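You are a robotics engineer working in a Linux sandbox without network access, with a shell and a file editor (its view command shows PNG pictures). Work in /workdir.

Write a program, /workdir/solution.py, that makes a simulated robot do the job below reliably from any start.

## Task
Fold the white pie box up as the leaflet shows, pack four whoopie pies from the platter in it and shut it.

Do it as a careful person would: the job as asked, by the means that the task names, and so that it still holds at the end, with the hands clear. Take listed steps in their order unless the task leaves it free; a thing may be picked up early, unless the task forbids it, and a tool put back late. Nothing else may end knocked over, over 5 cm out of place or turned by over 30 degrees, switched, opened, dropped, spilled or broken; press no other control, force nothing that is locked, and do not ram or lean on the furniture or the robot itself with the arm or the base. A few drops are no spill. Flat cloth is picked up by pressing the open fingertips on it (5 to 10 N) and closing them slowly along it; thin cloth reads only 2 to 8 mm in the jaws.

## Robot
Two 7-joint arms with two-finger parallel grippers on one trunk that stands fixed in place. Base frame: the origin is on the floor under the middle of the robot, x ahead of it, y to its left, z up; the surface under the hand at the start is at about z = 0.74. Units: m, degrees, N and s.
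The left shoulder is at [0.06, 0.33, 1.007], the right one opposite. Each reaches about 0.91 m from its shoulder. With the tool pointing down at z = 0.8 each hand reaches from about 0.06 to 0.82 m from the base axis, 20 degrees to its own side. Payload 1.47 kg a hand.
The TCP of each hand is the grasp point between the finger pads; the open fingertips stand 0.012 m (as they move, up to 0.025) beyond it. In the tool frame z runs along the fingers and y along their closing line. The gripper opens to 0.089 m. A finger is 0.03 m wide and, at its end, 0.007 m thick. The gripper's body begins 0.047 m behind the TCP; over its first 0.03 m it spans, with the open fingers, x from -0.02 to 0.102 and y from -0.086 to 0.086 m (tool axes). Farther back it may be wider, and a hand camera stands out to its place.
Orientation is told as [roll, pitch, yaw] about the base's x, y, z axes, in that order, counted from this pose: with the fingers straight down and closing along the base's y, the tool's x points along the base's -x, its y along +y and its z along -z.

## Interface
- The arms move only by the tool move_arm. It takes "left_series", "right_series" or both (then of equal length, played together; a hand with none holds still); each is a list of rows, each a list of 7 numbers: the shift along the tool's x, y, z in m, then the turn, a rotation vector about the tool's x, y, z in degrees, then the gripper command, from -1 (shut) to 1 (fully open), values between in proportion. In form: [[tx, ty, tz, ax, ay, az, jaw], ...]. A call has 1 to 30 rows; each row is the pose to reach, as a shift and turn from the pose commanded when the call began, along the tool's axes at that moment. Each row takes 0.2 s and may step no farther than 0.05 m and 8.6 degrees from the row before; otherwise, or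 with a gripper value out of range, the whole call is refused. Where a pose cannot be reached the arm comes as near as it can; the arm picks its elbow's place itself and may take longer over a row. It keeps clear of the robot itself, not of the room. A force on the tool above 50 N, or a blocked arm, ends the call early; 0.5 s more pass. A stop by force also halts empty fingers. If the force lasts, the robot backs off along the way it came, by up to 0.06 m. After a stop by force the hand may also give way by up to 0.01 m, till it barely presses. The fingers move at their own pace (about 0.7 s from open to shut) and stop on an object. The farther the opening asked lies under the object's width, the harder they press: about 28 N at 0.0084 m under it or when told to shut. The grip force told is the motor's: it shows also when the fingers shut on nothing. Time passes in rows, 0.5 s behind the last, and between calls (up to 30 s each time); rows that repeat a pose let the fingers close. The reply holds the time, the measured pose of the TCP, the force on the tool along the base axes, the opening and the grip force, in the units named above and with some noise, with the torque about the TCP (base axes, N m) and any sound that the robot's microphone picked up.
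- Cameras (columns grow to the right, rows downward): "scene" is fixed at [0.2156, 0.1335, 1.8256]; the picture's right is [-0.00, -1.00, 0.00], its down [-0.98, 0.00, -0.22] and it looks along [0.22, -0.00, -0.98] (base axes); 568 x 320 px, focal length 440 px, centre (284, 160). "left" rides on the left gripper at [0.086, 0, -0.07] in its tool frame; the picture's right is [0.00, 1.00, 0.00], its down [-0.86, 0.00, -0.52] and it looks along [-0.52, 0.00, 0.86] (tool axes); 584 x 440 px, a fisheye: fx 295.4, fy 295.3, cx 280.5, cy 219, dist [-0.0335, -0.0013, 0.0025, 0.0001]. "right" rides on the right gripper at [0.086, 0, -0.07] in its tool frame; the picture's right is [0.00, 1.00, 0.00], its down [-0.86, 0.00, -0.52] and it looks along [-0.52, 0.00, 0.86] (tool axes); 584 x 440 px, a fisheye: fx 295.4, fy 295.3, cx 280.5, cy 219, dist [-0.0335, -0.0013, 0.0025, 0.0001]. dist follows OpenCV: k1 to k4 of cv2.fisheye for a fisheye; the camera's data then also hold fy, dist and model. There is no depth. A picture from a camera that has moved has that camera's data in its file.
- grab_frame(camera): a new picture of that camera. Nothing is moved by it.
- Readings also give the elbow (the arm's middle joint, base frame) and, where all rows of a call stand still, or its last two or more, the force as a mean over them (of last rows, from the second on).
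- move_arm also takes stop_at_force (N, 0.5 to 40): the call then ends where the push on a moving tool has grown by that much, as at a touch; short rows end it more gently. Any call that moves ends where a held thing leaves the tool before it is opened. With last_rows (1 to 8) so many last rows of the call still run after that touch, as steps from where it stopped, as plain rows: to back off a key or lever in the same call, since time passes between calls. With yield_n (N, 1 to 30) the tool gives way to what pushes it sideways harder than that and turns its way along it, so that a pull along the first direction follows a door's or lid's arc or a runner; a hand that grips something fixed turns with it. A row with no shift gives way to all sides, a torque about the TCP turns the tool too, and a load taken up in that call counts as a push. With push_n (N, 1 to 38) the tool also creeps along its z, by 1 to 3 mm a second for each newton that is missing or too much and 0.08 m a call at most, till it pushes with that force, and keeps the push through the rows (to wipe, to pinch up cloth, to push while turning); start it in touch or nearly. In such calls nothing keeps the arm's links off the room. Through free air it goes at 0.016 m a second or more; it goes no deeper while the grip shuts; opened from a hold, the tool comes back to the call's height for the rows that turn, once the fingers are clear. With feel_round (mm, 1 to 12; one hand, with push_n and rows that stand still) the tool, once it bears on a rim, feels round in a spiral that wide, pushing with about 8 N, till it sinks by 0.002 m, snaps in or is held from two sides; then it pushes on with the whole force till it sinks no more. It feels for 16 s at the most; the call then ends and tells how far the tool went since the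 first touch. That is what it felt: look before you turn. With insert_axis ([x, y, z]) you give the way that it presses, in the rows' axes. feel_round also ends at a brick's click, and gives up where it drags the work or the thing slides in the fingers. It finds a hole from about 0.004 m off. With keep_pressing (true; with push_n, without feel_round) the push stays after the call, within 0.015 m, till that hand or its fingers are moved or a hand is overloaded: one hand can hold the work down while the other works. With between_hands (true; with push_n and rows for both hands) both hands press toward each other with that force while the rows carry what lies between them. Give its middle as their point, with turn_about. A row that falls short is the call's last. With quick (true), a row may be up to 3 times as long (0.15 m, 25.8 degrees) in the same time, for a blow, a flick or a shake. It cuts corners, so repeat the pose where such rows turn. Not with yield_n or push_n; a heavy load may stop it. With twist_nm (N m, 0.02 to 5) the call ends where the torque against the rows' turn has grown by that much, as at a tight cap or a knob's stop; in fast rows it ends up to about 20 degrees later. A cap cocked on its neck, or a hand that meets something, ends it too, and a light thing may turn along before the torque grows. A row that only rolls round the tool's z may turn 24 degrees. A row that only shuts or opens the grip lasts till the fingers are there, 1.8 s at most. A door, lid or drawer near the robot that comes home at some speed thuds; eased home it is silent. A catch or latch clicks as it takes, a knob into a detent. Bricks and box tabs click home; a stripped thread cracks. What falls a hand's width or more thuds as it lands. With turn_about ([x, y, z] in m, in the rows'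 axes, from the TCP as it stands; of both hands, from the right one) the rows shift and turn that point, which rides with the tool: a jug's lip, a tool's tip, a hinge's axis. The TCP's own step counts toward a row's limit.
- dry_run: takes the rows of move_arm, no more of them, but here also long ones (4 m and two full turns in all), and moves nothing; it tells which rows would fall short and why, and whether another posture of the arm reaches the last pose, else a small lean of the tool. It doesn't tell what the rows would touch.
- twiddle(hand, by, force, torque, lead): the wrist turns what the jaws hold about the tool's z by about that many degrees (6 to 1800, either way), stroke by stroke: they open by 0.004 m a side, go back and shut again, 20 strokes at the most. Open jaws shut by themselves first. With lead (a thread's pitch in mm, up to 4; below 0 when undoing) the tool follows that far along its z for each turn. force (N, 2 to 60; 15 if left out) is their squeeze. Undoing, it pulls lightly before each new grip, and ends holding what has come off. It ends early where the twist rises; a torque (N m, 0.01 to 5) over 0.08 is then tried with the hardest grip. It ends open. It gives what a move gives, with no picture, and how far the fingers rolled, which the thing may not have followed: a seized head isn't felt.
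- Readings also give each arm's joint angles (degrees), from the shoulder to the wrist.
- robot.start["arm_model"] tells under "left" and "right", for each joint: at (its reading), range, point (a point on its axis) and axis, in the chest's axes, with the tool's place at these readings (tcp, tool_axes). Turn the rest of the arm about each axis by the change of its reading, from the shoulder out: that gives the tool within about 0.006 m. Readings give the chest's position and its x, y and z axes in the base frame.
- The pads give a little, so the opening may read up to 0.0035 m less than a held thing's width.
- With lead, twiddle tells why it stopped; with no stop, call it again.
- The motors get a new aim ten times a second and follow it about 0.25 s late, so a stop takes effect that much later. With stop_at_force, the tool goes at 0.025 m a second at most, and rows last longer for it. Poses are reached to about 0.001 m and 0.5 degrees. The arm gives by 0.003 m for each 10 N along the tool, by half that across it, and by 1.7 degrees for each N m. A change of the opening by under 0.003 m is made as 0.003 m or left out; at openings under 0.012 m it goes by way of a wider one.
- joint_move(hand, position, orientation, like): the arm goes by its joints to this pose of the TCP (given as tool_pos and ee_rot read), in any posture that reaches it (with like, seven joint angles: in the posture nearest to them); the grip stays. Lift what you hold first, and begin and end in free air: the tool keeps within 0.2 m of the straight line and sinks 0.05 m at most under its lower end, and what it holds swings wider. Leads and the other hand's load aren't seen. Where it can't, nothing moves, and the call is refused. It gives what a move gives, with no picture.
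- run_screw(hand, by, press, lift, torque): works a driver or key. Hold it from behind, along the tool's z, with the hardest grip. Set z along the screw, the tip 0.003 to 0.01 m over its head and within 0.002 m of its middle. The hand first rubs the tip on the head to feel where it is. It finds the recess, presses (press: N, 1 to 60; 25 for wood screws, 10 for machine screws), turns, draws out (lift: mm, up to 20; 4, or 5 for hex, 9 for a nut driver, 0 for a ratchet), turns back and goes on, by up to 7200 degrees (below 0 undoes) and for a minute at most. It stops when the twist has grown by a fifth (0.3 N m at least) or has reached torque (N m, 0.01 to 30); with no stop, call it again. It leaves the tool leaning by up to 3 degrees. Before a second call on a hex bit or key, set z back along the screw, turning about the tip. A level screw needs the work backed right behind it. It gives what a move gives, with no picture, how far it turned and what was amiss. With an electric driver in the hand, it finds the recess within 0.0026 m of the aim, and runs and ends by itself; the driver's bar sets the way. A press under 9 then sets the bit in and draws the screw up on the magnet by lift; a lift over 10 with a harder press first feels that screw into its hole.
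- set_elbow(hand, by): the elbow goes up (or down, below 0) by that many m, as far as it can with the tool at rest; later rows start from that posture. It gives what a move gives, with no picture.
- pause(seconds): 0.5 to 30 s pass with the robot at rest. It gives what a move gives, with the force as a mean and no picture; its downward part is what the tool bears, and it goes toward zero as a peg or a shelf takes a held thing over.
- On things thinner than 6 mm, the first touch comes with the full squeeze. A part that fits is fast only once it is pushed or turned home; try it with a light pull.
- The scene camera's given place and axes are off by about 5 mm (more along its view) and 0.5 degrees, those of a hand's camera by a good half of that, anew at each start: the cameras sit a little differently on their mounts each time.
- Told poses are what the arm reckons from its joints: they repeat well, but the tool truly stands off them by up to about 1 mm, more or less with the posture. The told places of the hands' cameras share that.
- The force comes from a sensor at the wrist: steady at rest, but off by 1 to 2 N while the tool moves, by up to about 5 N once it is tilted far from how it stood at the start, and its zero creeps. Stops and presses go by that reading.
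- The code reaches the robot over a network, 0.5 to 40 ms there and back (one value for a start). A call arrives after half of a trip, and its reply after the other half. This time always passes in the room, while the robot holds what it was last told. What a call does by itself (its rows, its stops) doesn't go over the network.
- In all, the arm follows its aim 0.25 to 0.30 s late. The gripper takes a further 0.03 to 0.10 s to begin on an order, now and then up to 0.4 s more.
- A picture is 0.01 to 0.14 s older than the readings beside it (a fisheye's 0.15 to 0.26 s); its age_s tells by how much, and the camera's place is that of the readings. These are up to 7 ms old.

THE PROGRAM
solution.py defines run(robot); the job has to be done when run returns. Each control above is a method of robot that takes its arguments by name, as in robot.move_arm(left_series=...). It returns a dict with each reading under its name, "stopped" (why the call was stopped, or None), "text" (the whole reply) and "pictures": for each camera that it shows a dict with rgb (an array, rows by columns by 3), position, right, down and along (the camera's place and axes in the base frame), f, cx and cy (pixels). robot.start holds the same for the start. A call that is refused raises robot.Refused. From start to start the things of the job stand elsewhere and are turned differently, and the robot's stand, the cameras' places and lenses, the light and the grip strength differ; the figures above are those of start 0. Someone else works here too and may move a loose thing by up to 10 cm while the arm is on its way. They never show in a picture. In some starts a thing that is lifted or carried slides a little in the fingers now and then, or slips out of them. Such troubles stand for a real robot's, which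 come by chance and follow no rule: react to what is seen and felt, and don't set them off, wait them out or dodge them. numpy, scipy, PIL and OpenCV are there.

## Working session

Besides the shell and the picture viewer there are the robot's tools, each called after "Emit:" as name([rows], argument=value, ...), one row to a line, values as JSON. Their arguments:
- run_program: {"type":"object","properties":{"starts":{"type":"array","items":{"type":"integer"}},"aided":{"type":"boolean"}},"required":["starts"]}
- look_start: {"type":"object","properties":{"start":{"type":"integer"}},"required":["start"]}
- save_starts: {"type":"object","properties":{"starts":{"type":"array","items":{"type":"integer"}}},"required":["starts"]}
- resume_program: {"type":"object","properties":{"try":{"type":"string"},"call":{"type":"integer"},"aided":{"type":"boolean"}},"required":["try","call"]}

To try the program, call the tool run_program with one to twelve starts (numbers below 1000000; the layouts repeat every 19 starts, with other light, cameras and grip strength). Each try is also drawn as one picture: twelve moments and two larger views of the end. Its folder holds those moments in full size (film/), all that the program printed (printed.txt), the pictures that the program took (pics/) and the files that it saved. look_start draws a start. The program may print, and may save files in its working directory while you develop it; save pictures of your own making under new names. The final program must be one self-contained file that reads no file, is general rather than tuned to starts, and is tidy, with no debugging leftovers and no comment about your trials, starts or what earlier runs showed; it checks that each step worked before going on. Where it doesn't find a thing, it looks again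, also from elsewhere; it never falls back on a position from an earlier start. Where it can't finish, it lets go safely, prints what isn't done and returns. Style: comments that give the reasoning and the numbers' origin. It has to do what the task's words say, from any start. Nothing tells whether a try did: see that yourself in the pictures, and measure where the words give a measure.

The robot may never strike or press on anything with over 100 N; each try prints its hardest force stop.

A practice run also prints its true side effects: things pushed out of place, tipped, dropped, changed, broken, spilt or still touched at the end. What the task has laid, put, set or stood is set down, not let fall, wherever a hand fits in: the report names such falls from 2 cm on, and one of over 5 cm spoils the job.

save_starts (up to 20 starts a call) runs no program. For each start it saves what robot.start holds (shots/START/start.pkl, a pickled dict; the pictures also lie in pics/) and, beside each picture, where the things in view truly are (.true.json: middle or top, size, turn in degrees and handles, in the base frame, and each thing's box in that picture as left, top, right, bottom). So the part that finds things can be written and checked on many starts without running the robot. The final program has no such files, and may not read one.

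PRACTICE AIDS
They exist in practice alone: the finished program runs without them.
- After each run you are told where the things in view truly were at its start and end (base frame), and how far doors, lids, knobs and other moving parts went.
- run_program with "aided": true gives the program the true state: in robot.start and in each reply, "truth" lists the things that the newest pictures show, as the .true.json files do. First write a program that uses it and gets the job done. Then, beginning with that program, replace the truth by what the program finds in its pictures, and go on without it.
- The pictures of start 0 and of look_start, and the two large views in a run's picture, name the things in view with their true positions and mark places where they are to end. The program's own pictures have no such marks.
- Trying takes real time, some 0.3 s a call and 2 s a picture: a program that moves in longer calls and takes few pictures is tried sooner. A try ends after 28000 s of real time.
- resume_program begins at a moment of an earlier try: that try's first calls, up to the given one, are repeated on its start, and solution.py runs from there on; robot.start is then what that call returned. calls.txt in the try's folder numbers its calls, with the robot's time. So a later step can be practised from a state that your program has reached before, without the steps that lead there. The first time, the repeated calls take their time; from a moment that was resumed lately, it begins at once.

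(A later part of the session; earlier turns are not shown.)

```bash
cd /workdir && wc -l src/*.py dev/dbg.py && cat src/a_model.py src/c_ground.py
```

```text
  154 src/a_model.py
  271 src/b_vision.py
  100 src/c_ground.py
  187 src/d_arms.py
  605 src/e_job.py
   92 dev/dbg.py
 1409 total
"""Fold the pie box, pack four whoopie pies in it and shut it.

Lengths are in mm, angles in degrees and forces in N. In the box's own frame the origin lies on
the table under the middle of the base, v runs towards the lid and u across, away from the robot.
"""
import contextlib
import itertools
import re

import cv2
import numpy as np
from scipy.spatial.transform import Rotation

L, R = 'left', 'right'
TABLE = 740.0
UP = np.array([0.0, 0.0, 1.0])


class Trouble(Exception):
    """A step did not go as planned; the hands let go, look again and may retry."""


# ---------------------------------------------------------------------------------- geometry

def vec(*values):
    return np.array(values, float)


def sind(angle):
    return np.sin(np.radians(angle))


def cosd(angle):
    return np.cos(np.radians(angle))


def about(axis, angle):
    return Rotation.from_rotvec(np.asarray(axis, float) * angle, degrees=True).as_matrix()


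def rx(angle):
    return about((1, 0, 0), angle)


def rz(angle):
    return about(UP, angle)


DOWN = np.diag([-1.0, 1.0, -1.0])  # the tool's axes at roll, pitch and yaw 0


def tip_reach(opening):
    """How far the fingertips stand beyond the TCP: they swing on 55 mm links, from 12 mm when
    wide open to 25 mm when nearly shut."""
    return np.sqrt(55 ** 2 - (opening / 2 - 9) ** 2) - 30.04


def shifted(pose, by):
    return pose[0] + by, pose[1], pose[2]


class Frame:
    """A place and heading on the table."""

    def __init__(self, x, y, yaw=0.0):
        self.place = vec(x, y, yaw)
        self.origin = vec(x, y, TABLE)
        self.yaw = yaw
        self.axes = rz(yaw)

    def world(self, points):
        return self.origin + np.asarray(points, float) @ self.axes.T

    def local(self, points):
        return (np.asarray(points, float) - self.origin) @ self.axes

    def pose(self, tips, turn=np.eye(3), opening=0.0):
        """The hand's (TCP, axes, opening) that puts the middle of its fingertips at a point."""
        axes = self.axes @ turn @ DOWN
        return self.world(tips) - tip_reach(opening) * axes[:, 2], axes, opening

    def towards(self, other, step):
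        """Frames from here to the other; a degree of turn counts as 5 mm of travel."""
        change = other.place - self.place
        count = int(max(np.hypot(*change[:2]), 5 * abs(change[2])) / step) + 1
        return [Frame(*(self.place + change * k / count)) for k in range(1, count + 1)]


# ---------------------------------------------------------------------------------- the blank

CARD = 3.0
NEAR, FAR = -1, 1
SIDE_NAME = {NEAR: 'near', FAR: 'far'}


def blank_panels():
    """name: (parent, point on the crease, way out from it, outline), all as the blank lies flat.
    The sizes were measured on close pictures of the blank."""
    def band(v0, half0, v1, half1):
        return [(-half0, v0), (half0, v0), (half1, v1), (-half1, v1)]

    panels = {
        'base': (None, None, None, band(-96.5, 91.5, 96.5, 91.5)),
        'front wall': ('base', (0, -96.5), (0, -1), band(-96.5, 92.5, -147.7, 92.5)),
        'wall top': ('front wall', (0, -147.7), (0, -1), band(-147.7, 89, -154.7, 89)),
        'inner wall': ('wall top', (0, -154.7), (0, -1), band(-154.7, 89, -204.5, 86)),
        'back wall': ('base', (0, 96.5), (0, 1), band(96.5, 92.5, 147.7, 92.5)),
        'lid': ('back wall', (0, 147.7), (0, 1), band(147.7, 87, 330.5, 87)),
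        'flap': ('lid', (0, 330.5), (0, 1), band(330.5, 81, 373, 70)),
    }
    for sign, name in SIDE_NAME.items():
        def mirror(*outline):
            return [(sign * u, v) for u, v in outline]

        side = name + ' side'
        panels[side] = ('base', (sign * 91.5, 0), (sign, 0),
                        mirror((91.5, -95), (142, -95), (142, 94), (91.5, 94)))
        panels[name + ' front ear'] = (side, (0, -93.5), (0, -1), mirror(
            (94.5, -93.5), (141, -93.5), (141, -134), (131, -154), (94.5, -154)))
        panels[name + ' back ear'] = (side, (0, 92), (0, 1), mirror(
            (94, 92), (140, 92), (140, 132), (130, 151.3), (94, 151.3)))
        panels[name + ' wing'] = ('lid', (sign * 87, 0), (sign, 0), mirror(
            (87, 153), (94, 155), (103, 160), (113, 170), (129.5, 200), (129.5, 307), (87, 324)))
        panels[name + ' tab'] = ('inner wall', None, None, mirror(
            (33, -200), (67, -200), (67, -207.5), (33, -207.5)))
    return panels


PANELS = blank_panels()
CORNERS = {name: np.array([(u, v, z) for u, v in panel[3] for z in (0, CARD)], float)
           for name, panel in PANELS.items()}


class Box(Frame):
    """The box as last seen: where it stands and how far each crease is folded."""

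    def __init__(self, x, y, yaw, folds=None):
        super().__init__(x, y, yaw)
        self.folds = dict(folds or {name: 0.0 for name, panel in PANELS.items() if panel[1]})

    def folded(self, changes):
        return Box(*self.place, {**self.folds, **changes})

    def corners(self):
        """Each panel's corners in the base frame; the creases lie halfway through the card."""
        placed = {None: (self.axes, self.origin)}
        for name, (parent, crease, out, _) in PANELS.items():
            axes, origin = placed[parent]
            if self.folds.get(name):
                turn, pivot = about((out[1], -out[0], 0), self.folds[name]), vec(*crease, CARD / 2)
                axes, origin = axes @ turn, origin + axes @ (pivot - turn @ pivot)
            placed[name] = axes, origin
        return {name: placed[name][1] + CORNERS[name] @ placed[name][0].T for name in PANELS}


class Ground:
    """Which parts of the table are free, gathered from all looks so far."""

    def __init__(self):
        self.table = np.zeros(MAP_SHAPE, bool)
        self.free = np.zeros(MAP_SHAPE, bool)

    def add(self, views, box):
        hidden = [grown(view.silhouette(box), 9) > 0 for view in views]
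        blue = np.any([view.cardness < -0.5 for view in views], 0)
        other = np.any([view.seen & ~mask for view, mask in zip(views, hidden)], 0)
        self.table |= blue
        self.free = blue | np.all(hidden, 0) | ((self.free | np.any(hidden, 0)) & ~other)

    def top(self):
        """The table's top. Bluish patches off the table are small; 2000 cells are a hand's area."""
        _, parts, stats, _ = cv2.connectedComponentsWithStats(grown(self.table, -9))
        large = 1 + np.flatnonzero(stats[1:, cv2.CC_STAT_AREA] > 2000)
        if not len(large):
            raise Trouble('the table is not in view')
        return grown(fill([MAP_POINTS[np.isin(parts, large)]]), 9)

    def room(self):
        """Two maps of distance: to the things on the table, and to the table's edge."""
        def distance(mask):
            mask = mask.astype(np.uint8)
            return CELL * (cv2.distanceTransform(mask, cv2.DIST_L2, 5)
                           - cv2.distanceTransform(1 - mask, cv2.DIST_L2, 5) - 0.5)

        top = self.top()
        things = grown(top, -9) & ~cv2.medianBlur(self.free.astype(np.uint8), 5)
        return distance(things == 0), distance(top)


def patch(u0, u1, v0, v1):
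    return np.array([(u, v, 0) for u in np.linspace(u0, u1, 5) for v in np.linspace(v0, v1, 9)])


# The table that the fingers need beside the card in each step. Half of a fingertip may stand
# over the near edge; on the far side the whole hand has to pass the leaflet.
FOOTROOM = {
    'near side': patch(-170, -142, -30, 30),
    'far side': patch(142, 186, -35, 35),
    'front ears': patch(115, 145, -135, -121),
    'front wall': patch(-35, 35, -250, -205),
    'near wing': patch(-158, -130, 215, 275),
    'far wing': patch(130, 174, 210, 280),
    'flap': patch(-35, 35, 373, 415),
    'front grip': patch(-25, 25, -120, -96),
}
BASE = patch(-92, 92, -97, 97)
RIGHT_SHOULDER, RIGHT_REACH = vec(60, -330), 725  # with the tool upright; only the far ear is near it


def plan_move(ground, box, needs, wishes, best_y):
    """Frames along which to slide the box so that the next step has room, and if possible the
    later ones too; none if it is well placed. The window for the place is where both arms reach
    every grip of those steps."""
    things, edge = ground.room()
    outline = np.vstack([corners[:-2] + k * (corners[2:] - corners[:-2])
                         for corners in Box(0, 0, 0, box.folds).corners().values()
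                         for k in np.linspace(0, 1, 12)])

    def least(room, frame, points):
        return sample(room, cells(frame.world(points))[None]).min()

    def clearance(frame, steps):
        feet = np.vstack([BASE] + [FOOTROOM[step] for step in steps])
        spare = RIGHT_REACH - 12 - np.linalg.norm(frame.world((130, -128, 0))[:2] - RIGHT_SHOULDER)
        return min(least(things, frame, outline), least(things, frame, feet), least(edge, frame, feet),
                   spare if 'front ears' in steps else np.inf)

    def best(steps):
        def merit(frame):
            return min(clearance(frame, steps), 18) - np.abs(frame.place - ideal) @ (0.05, 0.1, 0.4)

        return max((Frame(*(ideal + change)) for change in itertools.product(
            range(-50, 61, 5), range(-20, 41, 10), range(-8, 9, 4))), key=merit)

    ideal = vec(425, best_y, 0)
    if (np.abs(box.place - ideal - (5, 10, 0)) < (60, 35, 10)).all() and clearance(box, needs) > 3:
        return []
    goal = best(needs + wishes)
    if clearance(goal, needs + wishes) < 7:
        goal = best(needs)
    if clearance(goal, needs) < 0:
        raise Trouble('there is no room on the table to work on the box')

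    def way(back, aside, turned):
        via = Frame(*(box.place + (-back, aside, turned * (goal.yaw - box.yaw))))
        return box.towards(via, 10) + via.towards(goal, 10) if back or aside else box.towards(goal, 10)

    def safety(frames):
        # The start can't be chosen, so near it the card only has to come no closer to anything.
        rooms = [min(least(things, frame, outline), least(edge, frame, BASE) + 40) for frame in frames]
        return min(np.min(rooms + 2.0 * np.maximum(0, 4 - np.arange(len(rooms)))), 10) - 0.1 * len(frames)

    return max(itertools.starmap(way, itertools.product((0, 20, 40, -20), (0, 20, 40), (0, 0.5))), key=safety)
```

```bash
cd /workdir && cat src/d_arms.py
```

```text
# ---------------------------------------------------------------------------------- moving

WIDE = 88.9  # the gripper's full opening
# Joint angles with the elbow up and every joint far from its ends, over the middle of the table.
EASY_POSTURE = {L: [12, -22, -15, 128, -6, 70, -135], R: [50, 10, -3, 100, 0, 72, -132]}


class Arms:
    """Moves the hands through poses (TCP, tool axes, opening) given in the base frame."""

    def __init__(self, robot):
        self.robot, self.reply = robot, robot.start
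        self.aim = {hand: (*self.measured(hand), self.opening(hand)) for hand in (L, R)}
        self.pressing = set()
        self.clicks = 0

    def measured(self, hand):
        turn = Rotation.from_euler('xyz', self.reply[hand + '_ee_rot'], degrees=True)
        return 1000 * np.array(self.reply[hand + '_tool_pos']), turn.as_matrix() @ DOWN

    def opening(self, hand):
        return 1000 * self.reply[hand + '_opening']

    def force(self, hand):
        return np.array(self.reply.get(hand + '_mean force', self.reply[hand + '_wrist_force']))

    def grip(self, hand):
        return self.reply[hand + '_grip_force']

    def tips(self, hand):
        position, axes = self.measured(hand)
        return position + tip_reach(self.opening(hand)) * axes[:, 2]

    def picture(self, hand):
        return self.robot.grab_frame(camera=hand)['pictures'][hand]

    def give(self, hand):
        """The tool's shift per newton in this posture. Springy joints account for most of it; the
        figures are fitted to presses on the table. Aiming off by this times a force applies it."""
        model = self.robot.start['arm_model'][hand]
        turn, shift, axes, points = np.eye(3), np.zeros(3), [], []
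        changes = np.subtract(self.reply[hand + '_joint angles'], model['at'])
        for axis, point, change in zip(model['axis'], model['point'], changes):
            axes.append(turn @ axis)
            points.append(turn @ point + shift)
            joint = about(axes[-1], change)
            turn, shift = joint @ turn, joint @ (shift - points[-1]) + points[-1]
        levers = np.cross(axes, turn @ model['tcp'] + shift - np.array(points)).T
        along = self.aim[hand][1][:, 2]
        return (levers * 1300 / vec(1500, 1500, 1000, 1000, 1000, 800, 800) @ levers.T
                + 0.16 * np.eye(3) + 0.08 * np.outer(along, along))

    def play(self, paths, **options):
        """Play one pose a row for each hand. Returns whether a touch ended it early."""
        # A hand that gets no rows relaxes, so one that presses is told to stay.
        paths = {**{hand: [self.aim[hand]] for hand in self.pressing}, **paths}
        count = max(map(len, paths.values()))
        paths = {hand: list(path) + [path[-1]] * (count - len(path)) for hand, path in paths.items()}
        done = resumed = 0
        while done < count:
            series = {hand + '_series': [self.row(hand, pose) for pose in path[done:done + 30]]
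                      for hand, path in paths.items()}
            try:
                self.reply = self.robot.move_arm(**series, **options)
            except self.robot.Refused as refusal:
                raise Trouble(refusal) from None
            why, text = self.reply['stopped'], self.reply['text']
            self.clicks += text.count('click')
            for hand, path in paths.items():
                self.aim[hand] = path[done:done + 30][-1]
                if why or hand + ' hand out of reach' in text:
                    self.resync(hand)
            if 'out of reach' in text:
                raise Trouble('a hand could not reach its place')
            row = re.search(r'row (\d+)', why or '')
            if not why:
                done += 30
            elif 'held thing' in why and row and resumed < 8:
                # Card that gives between the fingers can be taken for a lost load.
                done, resumed = done + int(row[1]) - 1, resumed + 1
                paths = self.rejoin(paths, done)
                count = len(next(iter(paths.values())))
            elif 'stop_at_force' in options and 'limit' not in why:
                return True
            else:
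                raise Trouble(why)
        return False

    def resync(self, hand):
        """After a stop, the robot counts from the measured pose instead of the one aimed at."""
        position, axes = self.measured(hand)
        same = Rotation.from_matrix(self.aim[hand][1].T @ axes).magnitude() < np.radians(1)
        self.aim[hand] = position, self.aim[hand][1] if same else axes, self.aim[hand][2]

    def by_joints(self, hand, pose):
        """Go through free air into an easy posture, where the robot finds a way."""
        orientation = Rotation.from_matrix(pose[1] @ DOWN).as_euler('xyz', degrees=True)
        try:
            self.reply = self.robot.joint_move(hand=hand, position=(pose[0] / 1000).tolist(),
                                               orientation=orientation.tolist(), like=EASY_POSTURE[hand])
        except self.robot.Refused:
            return
        self.aim[hand] = *pose[:2], self.aim[hand][2]
        if self.reply['stopped']:
            self.resync(hand)

    def rejoin(self, paths, row):
        """Put in the rows that lead from where the hands stopped back to their paths."""
        leads = {hand: self.route(hand, [path[row]])[:-1] for hand, path in paths.items()}
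        count = max(map(len, leads.values()))
        return {hand: path[:row] + leads[hand] + [path[row]] * (count - len(leads[hand])) + path[row:]
                for hand, path in paths.items()}

    def row(self, hand, pose):
        position, axes, _ = self.aim[hand]
        return [*((pose[0] - position) @ axes / 1000).tolist(),
                *Rotation.from_matrix(axes.T @ pose[1]).as_rotvec(degrees=True).tolist(),
                float(np.clip(2 * pose[2] / WIDE - 1, -1, 1))]

    def route(self, hand, poses, step=45):
        """Straight lines through the poses, within the 50 mm and 8.6 degrees that a row may go."""
        rows, (start, axes, _) = [], self.aim[hand]
        for position, goal, opening in poses:
            turn = Rotation.from_matrix(axes.T @ goal).as_rotvec(degrees=True)
            count = int(max(np.linalg.norm(position - start) / step, np.linalg.norm(turn) / 8) - 1e-6) + 1
            rows += [(start + (position - start) * k, axes @ about(turn, k), opening)
                     for k in np.arange(1, count + 1) / count]
            start, axes = position, goal
        return rows

    def go_both(self, ways, step=45, wait=0, **options):
        paths = {hand: self.route(hand, poses, step) for hand, poses in ways.items()}
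        return self.play({hand: path + path[-1:] * wait for hand, path in paths.items()}, **options)

    def go(self, hand, *poses, **options):
        return self.go_both({hand: poses}, **options)

    def offset(self, hand, by):
        return shifted(self.aim[hand], np.asarray(by, float))

    def raised(self, hand, height):
        """The present pose with the fingertips at least this high over the table."""
        position, axes, opening = self.aim[hand]
        return self.offset(hand, UP * max(0, TABLE + height - position[2] - tip_reach(opening) * axes[2, 2]))

    def jaw(self, hand, opening, wait=2):
        self.go(hand, (*self.aim[hand][:2], opening), wait=wait)

    def touch(self, hand, depth=15):
        """Go down until the fingertips bear 2 N; returns their height over the table."""
        if not self.go(hand, self.offset(hand, -depth * UP), step=5, stop_at_force=2):
            raise Trouble('the fingertips met nothing')
        return self.tips(hand)[2] - TABLE

    def press(self, hand, force):
        """Press down from a touch and stay so. Returns a function giving the pose that adds a
        further force to the press."""
        touching, give = self.aim[hand], self.give(hand)

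        def pushing(extra=0):
            return shifted(touching, give @ (extra - force * UP))

        self.go(hand, pushing(), step=4)
        self.pressing.add(hand)
        return pushing

    def ease(self, hand):
        """Take a press back straight off the card; going up from the aim would drag it along."""
        self.pressing.discard(hand)
        self.go(hand, (self.measured(hand)[0] + 3 * UP, *self.aim[hand][1:]), step=5)

    def heading(self, hand):
        """The tool's yaw, counted the way round that this wrist can turn."""
        y_axis = self.aim[hand][1][:, 1]
        low = -45 if hand == L else -315
        return (np.degrees(np.arctan2(-y_axis[0], y_axis[1])) - low) % 360 + low

    def face(self, yaws):
        """Spin upright hands about their own axes, which may go at 24 degrees a row."""
        for _ in range(2):  # a row's turn is told from the call's start, so it must stay under 180
            turns = {hand: np.clip(yaw - self.heading(hand), -170, 170) for hand, yaw in yaws.items()}
            count = int(np.ceil(max(map(abs, turns.values())) / 22 - 0.02))
            if count:
                self.play({hand: [(self.aim[hand][0], self.aim[hand][1] @ rz(-turn * k / count), self.aim[hand][2])
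                                  for k in range(1, count + 1)] for hand, turn in turns.items()})
```

```bash
cd /workdir && sed -n 1,420p src/e_job.py
```

```text
# ---------------------------------------------------------------------------------- folding

class Lever:
    """Raises a panel that lies flat on the table, where no finger fits under it. One fingertip
    pushes into the panel's free edge and lifts it by friction; the hand then twists so that the
    other finger, now under the card, takes over. The other hand holds the card down meanwhile."""

    def __init__(self, job, hand, name, crease, out, across, length, lift, push, turn=np.eye(3)):
        self.job, self.arms, self.box, self.hand = job, job.arms, job.box, hand
        self.flat = job.box.folds[name] < 10
        self.crease, self.out, self.across = vec(*crease, 0), vec(*out, 0), vec(*across, 0)
        self.length, self.lift, self.push, self.turn = length, lift, push, turn
        self.edge = self.floor = 0.0

    def pose(self, out, up, twist=0, lean=0):
        """The foremost finger corner this far out from the crease, the lowest this high."""
        turn = about(np.cross(self.across, self.out), twist) @ about(np.cross(UP, self.across), lean)
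        corners = np.array([27 * k * self.across - 15 * self.out for k in (-1, 1)]) @ turn.T
        tips = (self.crease + self.out * (out + self.edge - (corners @ self.out).min())
                + UP * (up + self.floor - corners[:, 2].min()))
        return self.box.pose(tips, turn @ self.turn, 40)

    def approach(self, spot, tilt, force):
        arms, hand, holder = self.arms, self.hand, OTHER[self.hand]
        arms.go(hand, self.pose(self.length + 9, 80, 5), wait=1)
        self.job.confirm(hand)
        arms.go(hand, self.pose(self.length + 9, 9, 5), wait=1)
        self.floor = arms.touch(hand)
        if abs(self.floor) > 2.2:
            raise Trouble('the fingers did not land on the table beside the card')
        self.unloaded, self.give = arms.force(hand), arms.give(hand)
        self.holding = self.job.hold(holder, spot, tilt, force)

    def play(self, rows):
        """Rows are (out, up, push inwards, push upwards, twist, lean). The holding hand pushes
        back against most of the inward force. Returns the force against the fingers."""
        out = self.box.axes @ self.out
        forces = [UP * row[3] - out * row[2] for row in rows]
        self.arms.play({
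            self.hand: [shifted(self.pose(*row[:2], *row[4:]), self.give @ force)
                        for row, force in zip(rows, forces)],
            OTHER[self.hand]: [self.holding(-0.75 * force * (1, 1, 0)) for force in forces]})
        return (self.arms.force(self.hand) - self.unloaded) @ out

    def stroke(self):
        """Bring the panel upright and ease it back to where it stays."""
        length, push = self.length, self.push
        self.play([(length + 4, 0, 0, -2, 5)] + [(length, 0, push * k, -2.5, 5) for k in (0, 0.3, 0.65, 1, 1)])
        if self.flat:
            self.edge += (self.arms.measured(self.hand)[0] - self.pose(length, 0, 5)[0]) @ self.box.axes @ self.out

        def lift(angle):  # the crease's resistance at the edge: it yields at 14 degrees, then softens
            return self.lift * np.interp(angle, (0, 14, 60, 90), (0, 1, 0.75, 0.65))

        gap = 7  # leaning 8 degrees lifts the first finger this far, and the card with it
        first = np.degrees(gap / length)
        rows = [(length, 0, push, lift(first * k) - 1, 5, 8 * k) for k in (0.1, 0.25, 0.45, 0.65, 0.85, 1)]
        rows += [(length, 0, 0.9 * push, lift(first) - 1, twist, 8) for twist in (3, 1, -1, -3, -5)]
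        for angle in np.r_[np.linspace(first, 30, int(length / 10))[1:], np.arange(36, 89, 6.5)]:
            inwards = min(0.9 * push, 1.25 * lift(angle) / sind(angle))
            upwards = max(-1, (lift(angle) - inwards * sind(angle)) / cosd(angle))
            below = np.interp(angle, (25, 88), (gap, 2 * gap))
            rows.append((length * cosd(angle), length * sind(angle) - below, inwards, upwards, -5, 8))
        self.play(rows + rows[-1:])
        self.play([(length * cosd(angle) + clear, length * sind(angle) - 2 * gap, 0, 0, -5, 8)
                   for angle, clear in ((80, 0), (70, 0), (60, 0), (50, 1), (42, 4), (38, 8))])

    def leave(self):
        self.arms.go(self.hand, self.pose(self.length + 12, 0.6 * self.length), self.pose(self.length + 12, 100))


OTHER = {L: R, R: L}
HOME = {L: (180, 35), R: (-90, 0)}  # v and yaw of the hands over the box between steps
HOME_HEIGHT = 255                   # from here each camera sees nearly the whole blank
LEAN_AWAY = {L: rx(-35) @ rz(180), R: rx(35)}  # a holding hand leans to its own side, clear of the other
PIE_GRIP = 48.5
PLACES = ((36, 37), (-36, 37), (36, -35), (-36, -35))


class Job:
    def __init__(self, robot):
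        self.arms, self.ground = Arms(robot), Ground()
        self.mounts = {L: np.zeros(6), R: np.zeros(6)}
        self.views, self.box = {}, None
        self.to_confirm = self.doubted = False

    # ------------------------------------------------------------------------------ looking

    def view(self, hand, close=False):
        return View(hand, self.arms.picture(hand), self.mounts[hand], self.views[hand] if close else None)

    def home(self, over):
        """Both hands straight up out of the work, then high above this place, open for the view."""
        arms = self.arms
        for hand in list(arms.pressing):
            arms.ease(hand)
        above = Frame(*np.clip(over[:2], (360, 60), (520, 330)))
        for _ in range(2):
            try:
                arms.go_both({hand: [arms.raised(hand, 100),
                                     above.pose((0, v, HOME_HEIGHT), rz(arms.heading(hand)), WIDE)]
                              for hand, (v, _) in HOME.items()})
                arms.face({hand: yaw for hand, (_, yaw) in HOME.items()})
                break
            except Trouble:
                self.unwind()
        for hand in HOME:
            # The arm picks its elbow's place as it goes, and over many moves the shoulder's three
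            # joints drift towards postures from which the next step is out of reach.
            if np.abs(np.subtract(arms.reply[hand + '_joint angles'], EASY_POSTURE[hand])[:3]).max() > 40:
                arms.by_joints(hand, arms.aim[hand])
        arms.go_both({hand: [arms.aim[hand]] for hand in HOME})

    def unwind(self):
        """Bring each arm into an easy posture, high over its own side of the table."""
        for hand, y in ((L, 330), (R, -200)):
            self.arms.by_joints(hand, Frame(400, y, HOME[hand][1]).pose((0, 0, 300), opening=WIDE))

    def survey(self):
        """Find the flat blank. Seen from opposite headings, a camera's mounting error shows with
        opposite signs, so the same fit also takes it from 3 mm down to about 1."""
        self.unwind()
        for over in ((400, 150), (480, 280), (380, 60)):
            self.home(over)
            self.views = {hand: self.view(hand) for hand in (L, R)}
            self.arms.face({L: 180, R: -180})
            self.arms.go_both({hand: [self.arms.offset(hand, (30, 60, 0))] for hand in (L, R)}, wait=2)
            views = [*self.views.values(), self.view(L), self.view(R)]
            mounts = dict(self.mounts)
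            box, share = fit_box(views, search_box(views, Box(430, 200, 0), np.arange(-60, 61, 5)), {}, mounts)
            if share > 0.75:
                self.mounts, self.box, self.to_confirm = mounts, box, True
                self.ground.add(views, box)
                return share
        raise Trouble('the blank was not found')

    def look(self, expected=None):
        """Go home and fit the box again; if it isn't where it was, search, also from elsewhere."""
        expected, over = expected or {}, self.box.place[:2]
        for aside in ((0, 0), (50, 70), (-30, -70), (0, 0)):
            self.home(over + aside)
            self.views = {hand: self.view(hand) for hand in (L, R)}
            views = list(self.views.values())
            fits = [fit_step(views, self.box, expected)]
            if fits[0][1] < 0.8:
                for case in (expected, {}):
                    found = search_box(views, self.box.folded(case), self.box.yaw + np.arange(-45, 46, 5))
                    fits.append(fit_step(views, Box(*found.place, self.box.folds), expected))
            box, share = max(fits, key=lambda fit: fit[1])
            if share > 0.6:
                break
        else:
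            raise Trouble('the box was not found again')
        moved = np.abs((box.place - self.box.place) * (1, 1, 3)).max() > 6
        self.box, self.to_confirm, self.doubted = box, moved or not self.doubted, False
        self.ground.add(views, box)
        return share

    def confirm(self, hand):
        """Just before a step's first touch, check that nobody has moved the box since the look.
        If the next look shows that the doubt was unfounded, the retry goes without this check."""
        if self.to_confirm:
            self.to_confirm = False
            spread = {name: 5 for name, angle in self.box.folds.items() if angle}
            box, share = fit_box([self.view(hand, close=True)], self.box, spread)
            self.doubted = share < 0.45 or np.abs((box.place - self.box.place) * (1, 1, 3)).max() > 6
            if self.doubted:
                raise Trouble('the box does not seem to be where it was seen')

    def pies_in(self, view):
        """The pies in a picture: in the box, on the platter, or on the bare table."""
        inside = fill([self.box.world(BASE)])
        beside = ((grown(self.ground.top(), -30) > 0) & (grown(inside, 21) == 0)
                  & (np.linalg.norm(MAP_POINTS[..., :2] - RIGHT_SHOULDER, axis=-1) < RIGHT_REACH))
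        bare = cv2.blur(np.float32(view.cardness < -0.5), (27, 27)) > 0.25
        return distinct(find_pies(view, CARD, grown(inside, -18) > 0) + find_pies(view, 0, beside & bare)
                        + find_pies(view, PLATTER, beside & ~bare))

    # ------------------------------------------------------------------------------ handling

    def let_go(self):
        """Free the card after trouble, without pulling at it."""
        arms = self.arms
        if arms.aim[R][2] == PIE_GRIP:
            arms.go(R, arms.offset(R, UP * (TABLE + 5 - arms.tips(R)[2])), step=5, stop_at_force=2.5)
            self.release_pie()
        for hand in (L, R):
            if hand in arms.pressing:
                arms.ease(hand)
            if arms.grip(hand) > 1 and arms.opening(hand) > 1:
                arms.jaw(hand, min(WIDE, max(36, arms.opening(hand) + 16)))

    def hold(self, hand, spot, tilt, force):
        arms = self.arms
        if hand == L:
            arms.face({L: 180})
        arms.go(hand, self.box.pose((*spot, 90), tilt), wait=1)
        self.confirm(hand)
        arms.go(hand, self.box.pose((*spot, 11), tilt), wait=1)
        arms.touch(hand)
        return arms.press(hand, force)

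    def pinch(self, hand, wall, turn):
        """Take an upright panel between the fingers at this point."""
        arms, box = self.arms, self.box
        above = vec(wall[0] * 1.05, wall[1], 100)
        arms.go(hand, box.pose(above, turn, 44), wait=1)
        self.confirm(hand)
        arms.go(hand, box.pose((*above[:2], wall[2]), turn, 44))
        arms.go(hand, box.pose(wall, turn, 20), wait=1)
        arms.go(hand, box.pose(wall, turn, 0), wait=3)
        if not 1 < arms.opening(hand) < 5:
            raise Trouble('the fingers did not close on the card')
        arms.pressing.add(hand)

    def unpinch(self, hand):
        self.arms.pressing.discard(hand)
        self.arms.jaw(hand, 36)

    def make_room(self, needs, wishes, best_y):
        for _ in range(3):
            way = plan_move(self.ground, self.box, needs, wishes, best_y)
            if not way:
                return
            (self.slide_tray if self.box.folds['inner wall'] > 60 else self.slide_blank)(way)
            self.box = Box(*way[-1].place, self.box.folds)
            self.look()

    def slide_blank(self, way):
        """Two fingertips far apart press with 8 N and draw the blank along; it takes 2.6 N each."""
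        arms, box = self.arms, self.box
        spots, turns = {L: vec(0, 210, 0), R: vec(0, -125, 0)}, {L: rz(45), R: rz(-30)}

        def pose(frame, hand, height):
            return frame.pose(spots[hand] + height * UP, turns[hand])

        arms.go_both({hand: [pose(box, hand, 80)] for hand in spots}, wait=1)
        self.confirm(L)
        arms.go_both({hand: [pose(box, hand, 12)] for hand in spots}, wait=1)
        heights = {hand: arms.touch(hand) for hand in spots}
        paths = {}
        for hand, height in heights.items():
            give = arms.give(hand)
            poses = [pose(frame, hand, height) for frame in [box] + way]
            moves = [np.zeros(3)] + [b[0] - a[0] for a, b in zip(poses, poses[1:])]
            paths[hand] = [shifted(each, give @ (2.6 * move / (np.linalg.norm(move) + 0.5) - 8 * UP))
                           for each, move in zip(poses, moves)]
            paths[hand] += [paths[hand][-1], pose(way[-1], hand, height + 2)]
        arms.play(paths)

    def slide_tray(self, way):
        arms = self.arms

        def pose(frame, height, opening):
            return frame.pose((0, -93, height), opening=opening)

        arms.go(R, pose(self.box, 85, 40), wait=1)
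        self.confirm(R)
        arms.go(R, pose(self.box, 25, 40))
        arms.go(R, pose(self.box, 25, 18), wait=1)
        arms.go(R, pose(self.box, 25, 0), wait=3)
        arms.go(R, *[pose(frame, 25, 0) for frame in way], wait=2)
        arms.go(R, pose(way[-1], 25, 36), wait=2)

    # ------------------------------------------------------------------------------ the steps

    def raise_side(self, sign):
        name = SIDE_NAME[sign] + ' side'
        self.make_room([name], ['far side', 'front ears', 'front wall'], 260)
        hand = R if sign == NEAR else L
        lever = Lever(self, hand, name, (sign * 91.5, 0), (sign, 0), (0, sign), 50.5, 5.6, 12)
        lever.approach((-sign * 10, -sign * 15), LEAN_AWAY[OTHER[hand]], 24)
        lever.stroke()
        lever.play([(50, 22, 0, 0, -2, 4), (50, 24, 0, 0)])
        rows = [(36, 25, 0, 0), (26, 30, 2, 0), (15, 34, 3, 0), (5, 34, 4, 0), (-5, 34, 4, 0), (-13, 34, 4, -1),
                (-21, 34, 4, -2), (-28, 33, 4, -3), (-33, 31, 4, -3), (-36, 29, 4, -4)]
        lever.play(rows + rows[-1:] * 20)
        lever.play([(out, up, 0, 0) for out, up in ((-33, 32), (-28, 38), (-15, 46), (0, 53), (10, 60), (10, 90))])
        self.arms.go(hand, self.box.pose((sign * 90, 120 * sign, 130), opening=40))

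    def fold_ears(self, end):
        if end == 'front':
            self.make_room(['front ears'], ['front wall'], 260)
        else:
            self.make_room(['front grip'], ['near wing', 'far wing', 'flap'], 130)
        arms, box = self.arms, self.box
        hand, along = (R, -1) if end == 'front' else (L, 1)
        self.hold(OTHER[hand], (0, 20 if hand == R else 10), LEAN_AWAY[OTHER[hand]], 17)
        for sign in (NEAR, FAR):
            def pose(u, v, height=22):
                return box.pose((sign * u, along * v, height))

            arms.go(hand, pose(130, 128, 90), pose(130, 128), wait=1)
            arms.go(hand, pose(78, 128), pose(55, 115), pose(57, 69), step=12, wait=15)
            arms.go(hand, pose(55, 110), pose(55, 112, 90), step=20)
        arms.go(hand, box.pose((0, along * 200, 130)))

    def raise_front(self):
        self.make_room(['front wall'], [], 260)
        self.arms.face({R: -90})
        lever = Lever(self, R, 'front wall', (0, -96.5), (0, -1), (-1, 0), 108, 2.6, 8, rz(-90))
        lever.approach((0, 0), LEAN_AWAY[L], 22)
        lever.stroke()
        lever.leave()

    def roll_front(self):
        arms, box = self.arms, self.box

        def face(wall, roll, along=38):
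            """A point on the inner wall's outer face and its normal, for these two angles."""
            normal = vec(0, -sind(wall + roll), -cosd(wall + roll))
            ahead = vec(0, -cosd(wall + roll), sind(wall + roll))
            top = vec(0, -96.5 - 51.2 * cosd(wall), 1.5 + 51.2 * sind(wall))
            return top + along * ahead + 7 * (ahead if roll <= 90 else vec(0, 1, 0)) + 1.5 * normal, normal

        def across(tilt):
            return vec(0, cosd(tilt), sind(tilt))

        def shut_on(point, normal, tilt):
            return box.pose(point + 7 * abs(across(tilt) @ normal) * normal, rx(tilt))

        def inner_on(point, tilt, opening):
            return box.pose(point - across(tilt) * opening / 2, rx(tilt), opening)

        def outer_on(height, tilt, opening):
            return box.pose(vec(0, -98, height) + across(tilt) * opening / 2, rx(tilt), opening)

        def squeeze(height, tilt):
            arms.go(R, (*outer_on(height, tilt, arms.opening(R))[:2], 0), wait=3)

        arms.face({L: 90})
        self.pinch(L, (91.5, 35, 22), rx(-30) @ rz(90))
        rest = box.folds['front wall']
        clear = -117 - 108 * cosd(rest)
        arms.go(R, box.pose((0, clear - 5, 115), rx(30)), box.pose((0, clear, 108 * sind(rest) - 20), rx(30)))
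        arms.go(R, *[shut_on(*face(wall, 0, 36), 30) for wall in np.linspace(rest - 4, 85, 6)], step=16)
        give = arms.give(R)
        arms.go(R, *[shifted(shut_on(*face(90, roll, 36), 30), -give @ box.axes @ face(90, roll)[1] * min(5, roll / 10))
                     for roll in (0, 15, 30, 45, 60, 75, 85, 95, 100)], step=8, wait=10)
        arms.go(R, *[shut_on(*face(wall, roll), tilt) for wall, roll, tilt in (
            (90, 90, 32), (80, 75, 36), (70, 65, 40), (55, 60, 43), (40, 55, 45), (30, 50, 45))], step=12)
        arms.go(R, inner_on(face(30, 50)[0], 45, 62), step=8, wait=3)
        for wall, roll, tilt in ((45, 60, 45), (55, 63, 45), (65, 65, 45), (75, 70, 44), (83, 78, 41)):
            arms.go(R, inner_on(face(wall, roll)[0], tilt, 62), step=8, wait=1)
        for roll, tilt in ((90, 35), (105, 30), (120, 24), (135, 17), (150, 11)):
            point, normal = face(90, roll)
            arms.go(R, shifted(inner_on(point, tilt, (point[1] + 98) / cosd(tilt)), give @ (-5 * normal[2] * UP)),
                    step=6, wait=2)
        arms.go(R, outer_on(6, 5, 29), step=3, wait=2)
        arms.go(R, outer_on(6, 3, 23), step=3, wait=2)
        for _ in range(3):
            for height in (6, 9, 12, 15, 18):
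                squeeze(height, 3)
                if arms.opening(R) < 14:
                    break
            for height in (12, 9, 7):
                squeeze(height, 0)
            if arms.opening(R) < 11.5:
                break
        closed = arms.opening(R) < 14
        arms.jaw(R, 40)
        if not closed:
            raise Trouble('the inner wall did not close on the front wall')
        self.unpinch(L)
        arms.go_both({L: [arms.raised(L, 100), box.pose((60, 120, 140), rz(90), 36)],
                      R: [arms.raised(R, 80)]})
        for u in (0, -45, 45):
            arms.go(R, box.pose((u, -92, 80)), wait=3)
            arms.go(R, box.pose((u, -92, 64)), wait=1)
            arms.touch(R)
            arms.press(R, 28)
            arms.go(R, arms.aim[R], wait=15)
            arms.ease(R)
            arms.go(R, arms.raised(R, 80))
            if arms.clicks >= 2:
                break

    def crease_wing(self, sign):
        name = SIDE_NAME[sign] + ' wing'
        self.make_room([name, 'front grip'], ['far wing', 'flap'], 130)
        if sign == NEAR:
            self.arms.face({L: 180, R: -180})
        turn = rz(180 if sign == NEAR else 0)
        lever = Lever(self, L, name, (sign * 87, 245), (sign, 0), (0, 1), 42.5, 6, 12, turn)
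        lever.approach((-sign * 22, 228), rx(42) @ turn, 24)
        lever.stroke()
        length, radius, top = 42.5, 30.5, 160
        lever.play([(length, 18, 0, 0, -2, 4), (length, 19.5, 0, 0)])
        rows = [(length * cosd(angle) + 1.5, min(radius, length * sind(angle) - 8), 3 * (angle > 50), 0)
                for angle in (45, 60, 75, 90)]
        rows += [(radius * cosd(angle) + 1.5 * sind(angle), 1.5 + radius * sind(angle) - 1.5 * cosd(angle),
                  5 * sind(angle), 5 * cosd(angle)) for angle in np.arange(100, top + 1, 10)]
        lever.play(rows + rows[-1:] * 20)
        lever.play([((radius + clear) * cosd(angle), (radius + clear) * sind(angle) + 3, 0, 0) for angle, clear in (
            (top - 8, 0), (top - 25, 2), (top - 45, 5), (105, 12), (90, 22), (85, 60))])
        self.arms.go(L, self.box.pose((sign * 100, 340, 130), turn, 40))

    def crease_flap(self):
        self.make_room(['flap', 'front grip'], [], 130)
        self.arms.face({L: 270})
        lever = Lever(self, L, 'flap', (0, 330.5), (0, 1), (1, 0), 42.5, 6, 12, rz(-90))
        lever.approach((-15, 225), rx(42), 24)
        lever.stroke()
        lever.leave()

    def raise_lid(self):
        arms, box = self.arms, self.box
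        crease, grip = vec(0, 96.5, 1.5), vec(87, 270, 20)

        def pose(angle, opening=0, above=0):
            return box.pose(crease + rx(angle) @ (grip + above * UP - crease), rx(angle - 27) @ rz(-90), opening)

        arms.face({L: 270})
        self.hold(R, (-25, 10), LEAN_AWAY[R], 18)
        self.pinch(L, grip, rx(-27) @ rz(-90))
        arms.go(L, *map(pose, range(5, 81, 5)), step=20, wait=12)
        arms.go(L, *map(pose, range(75, 25, -5)), step=20, wait=1)
        self.unpinch(L)
        arms.go(L, pose(30, 36, 90))
```

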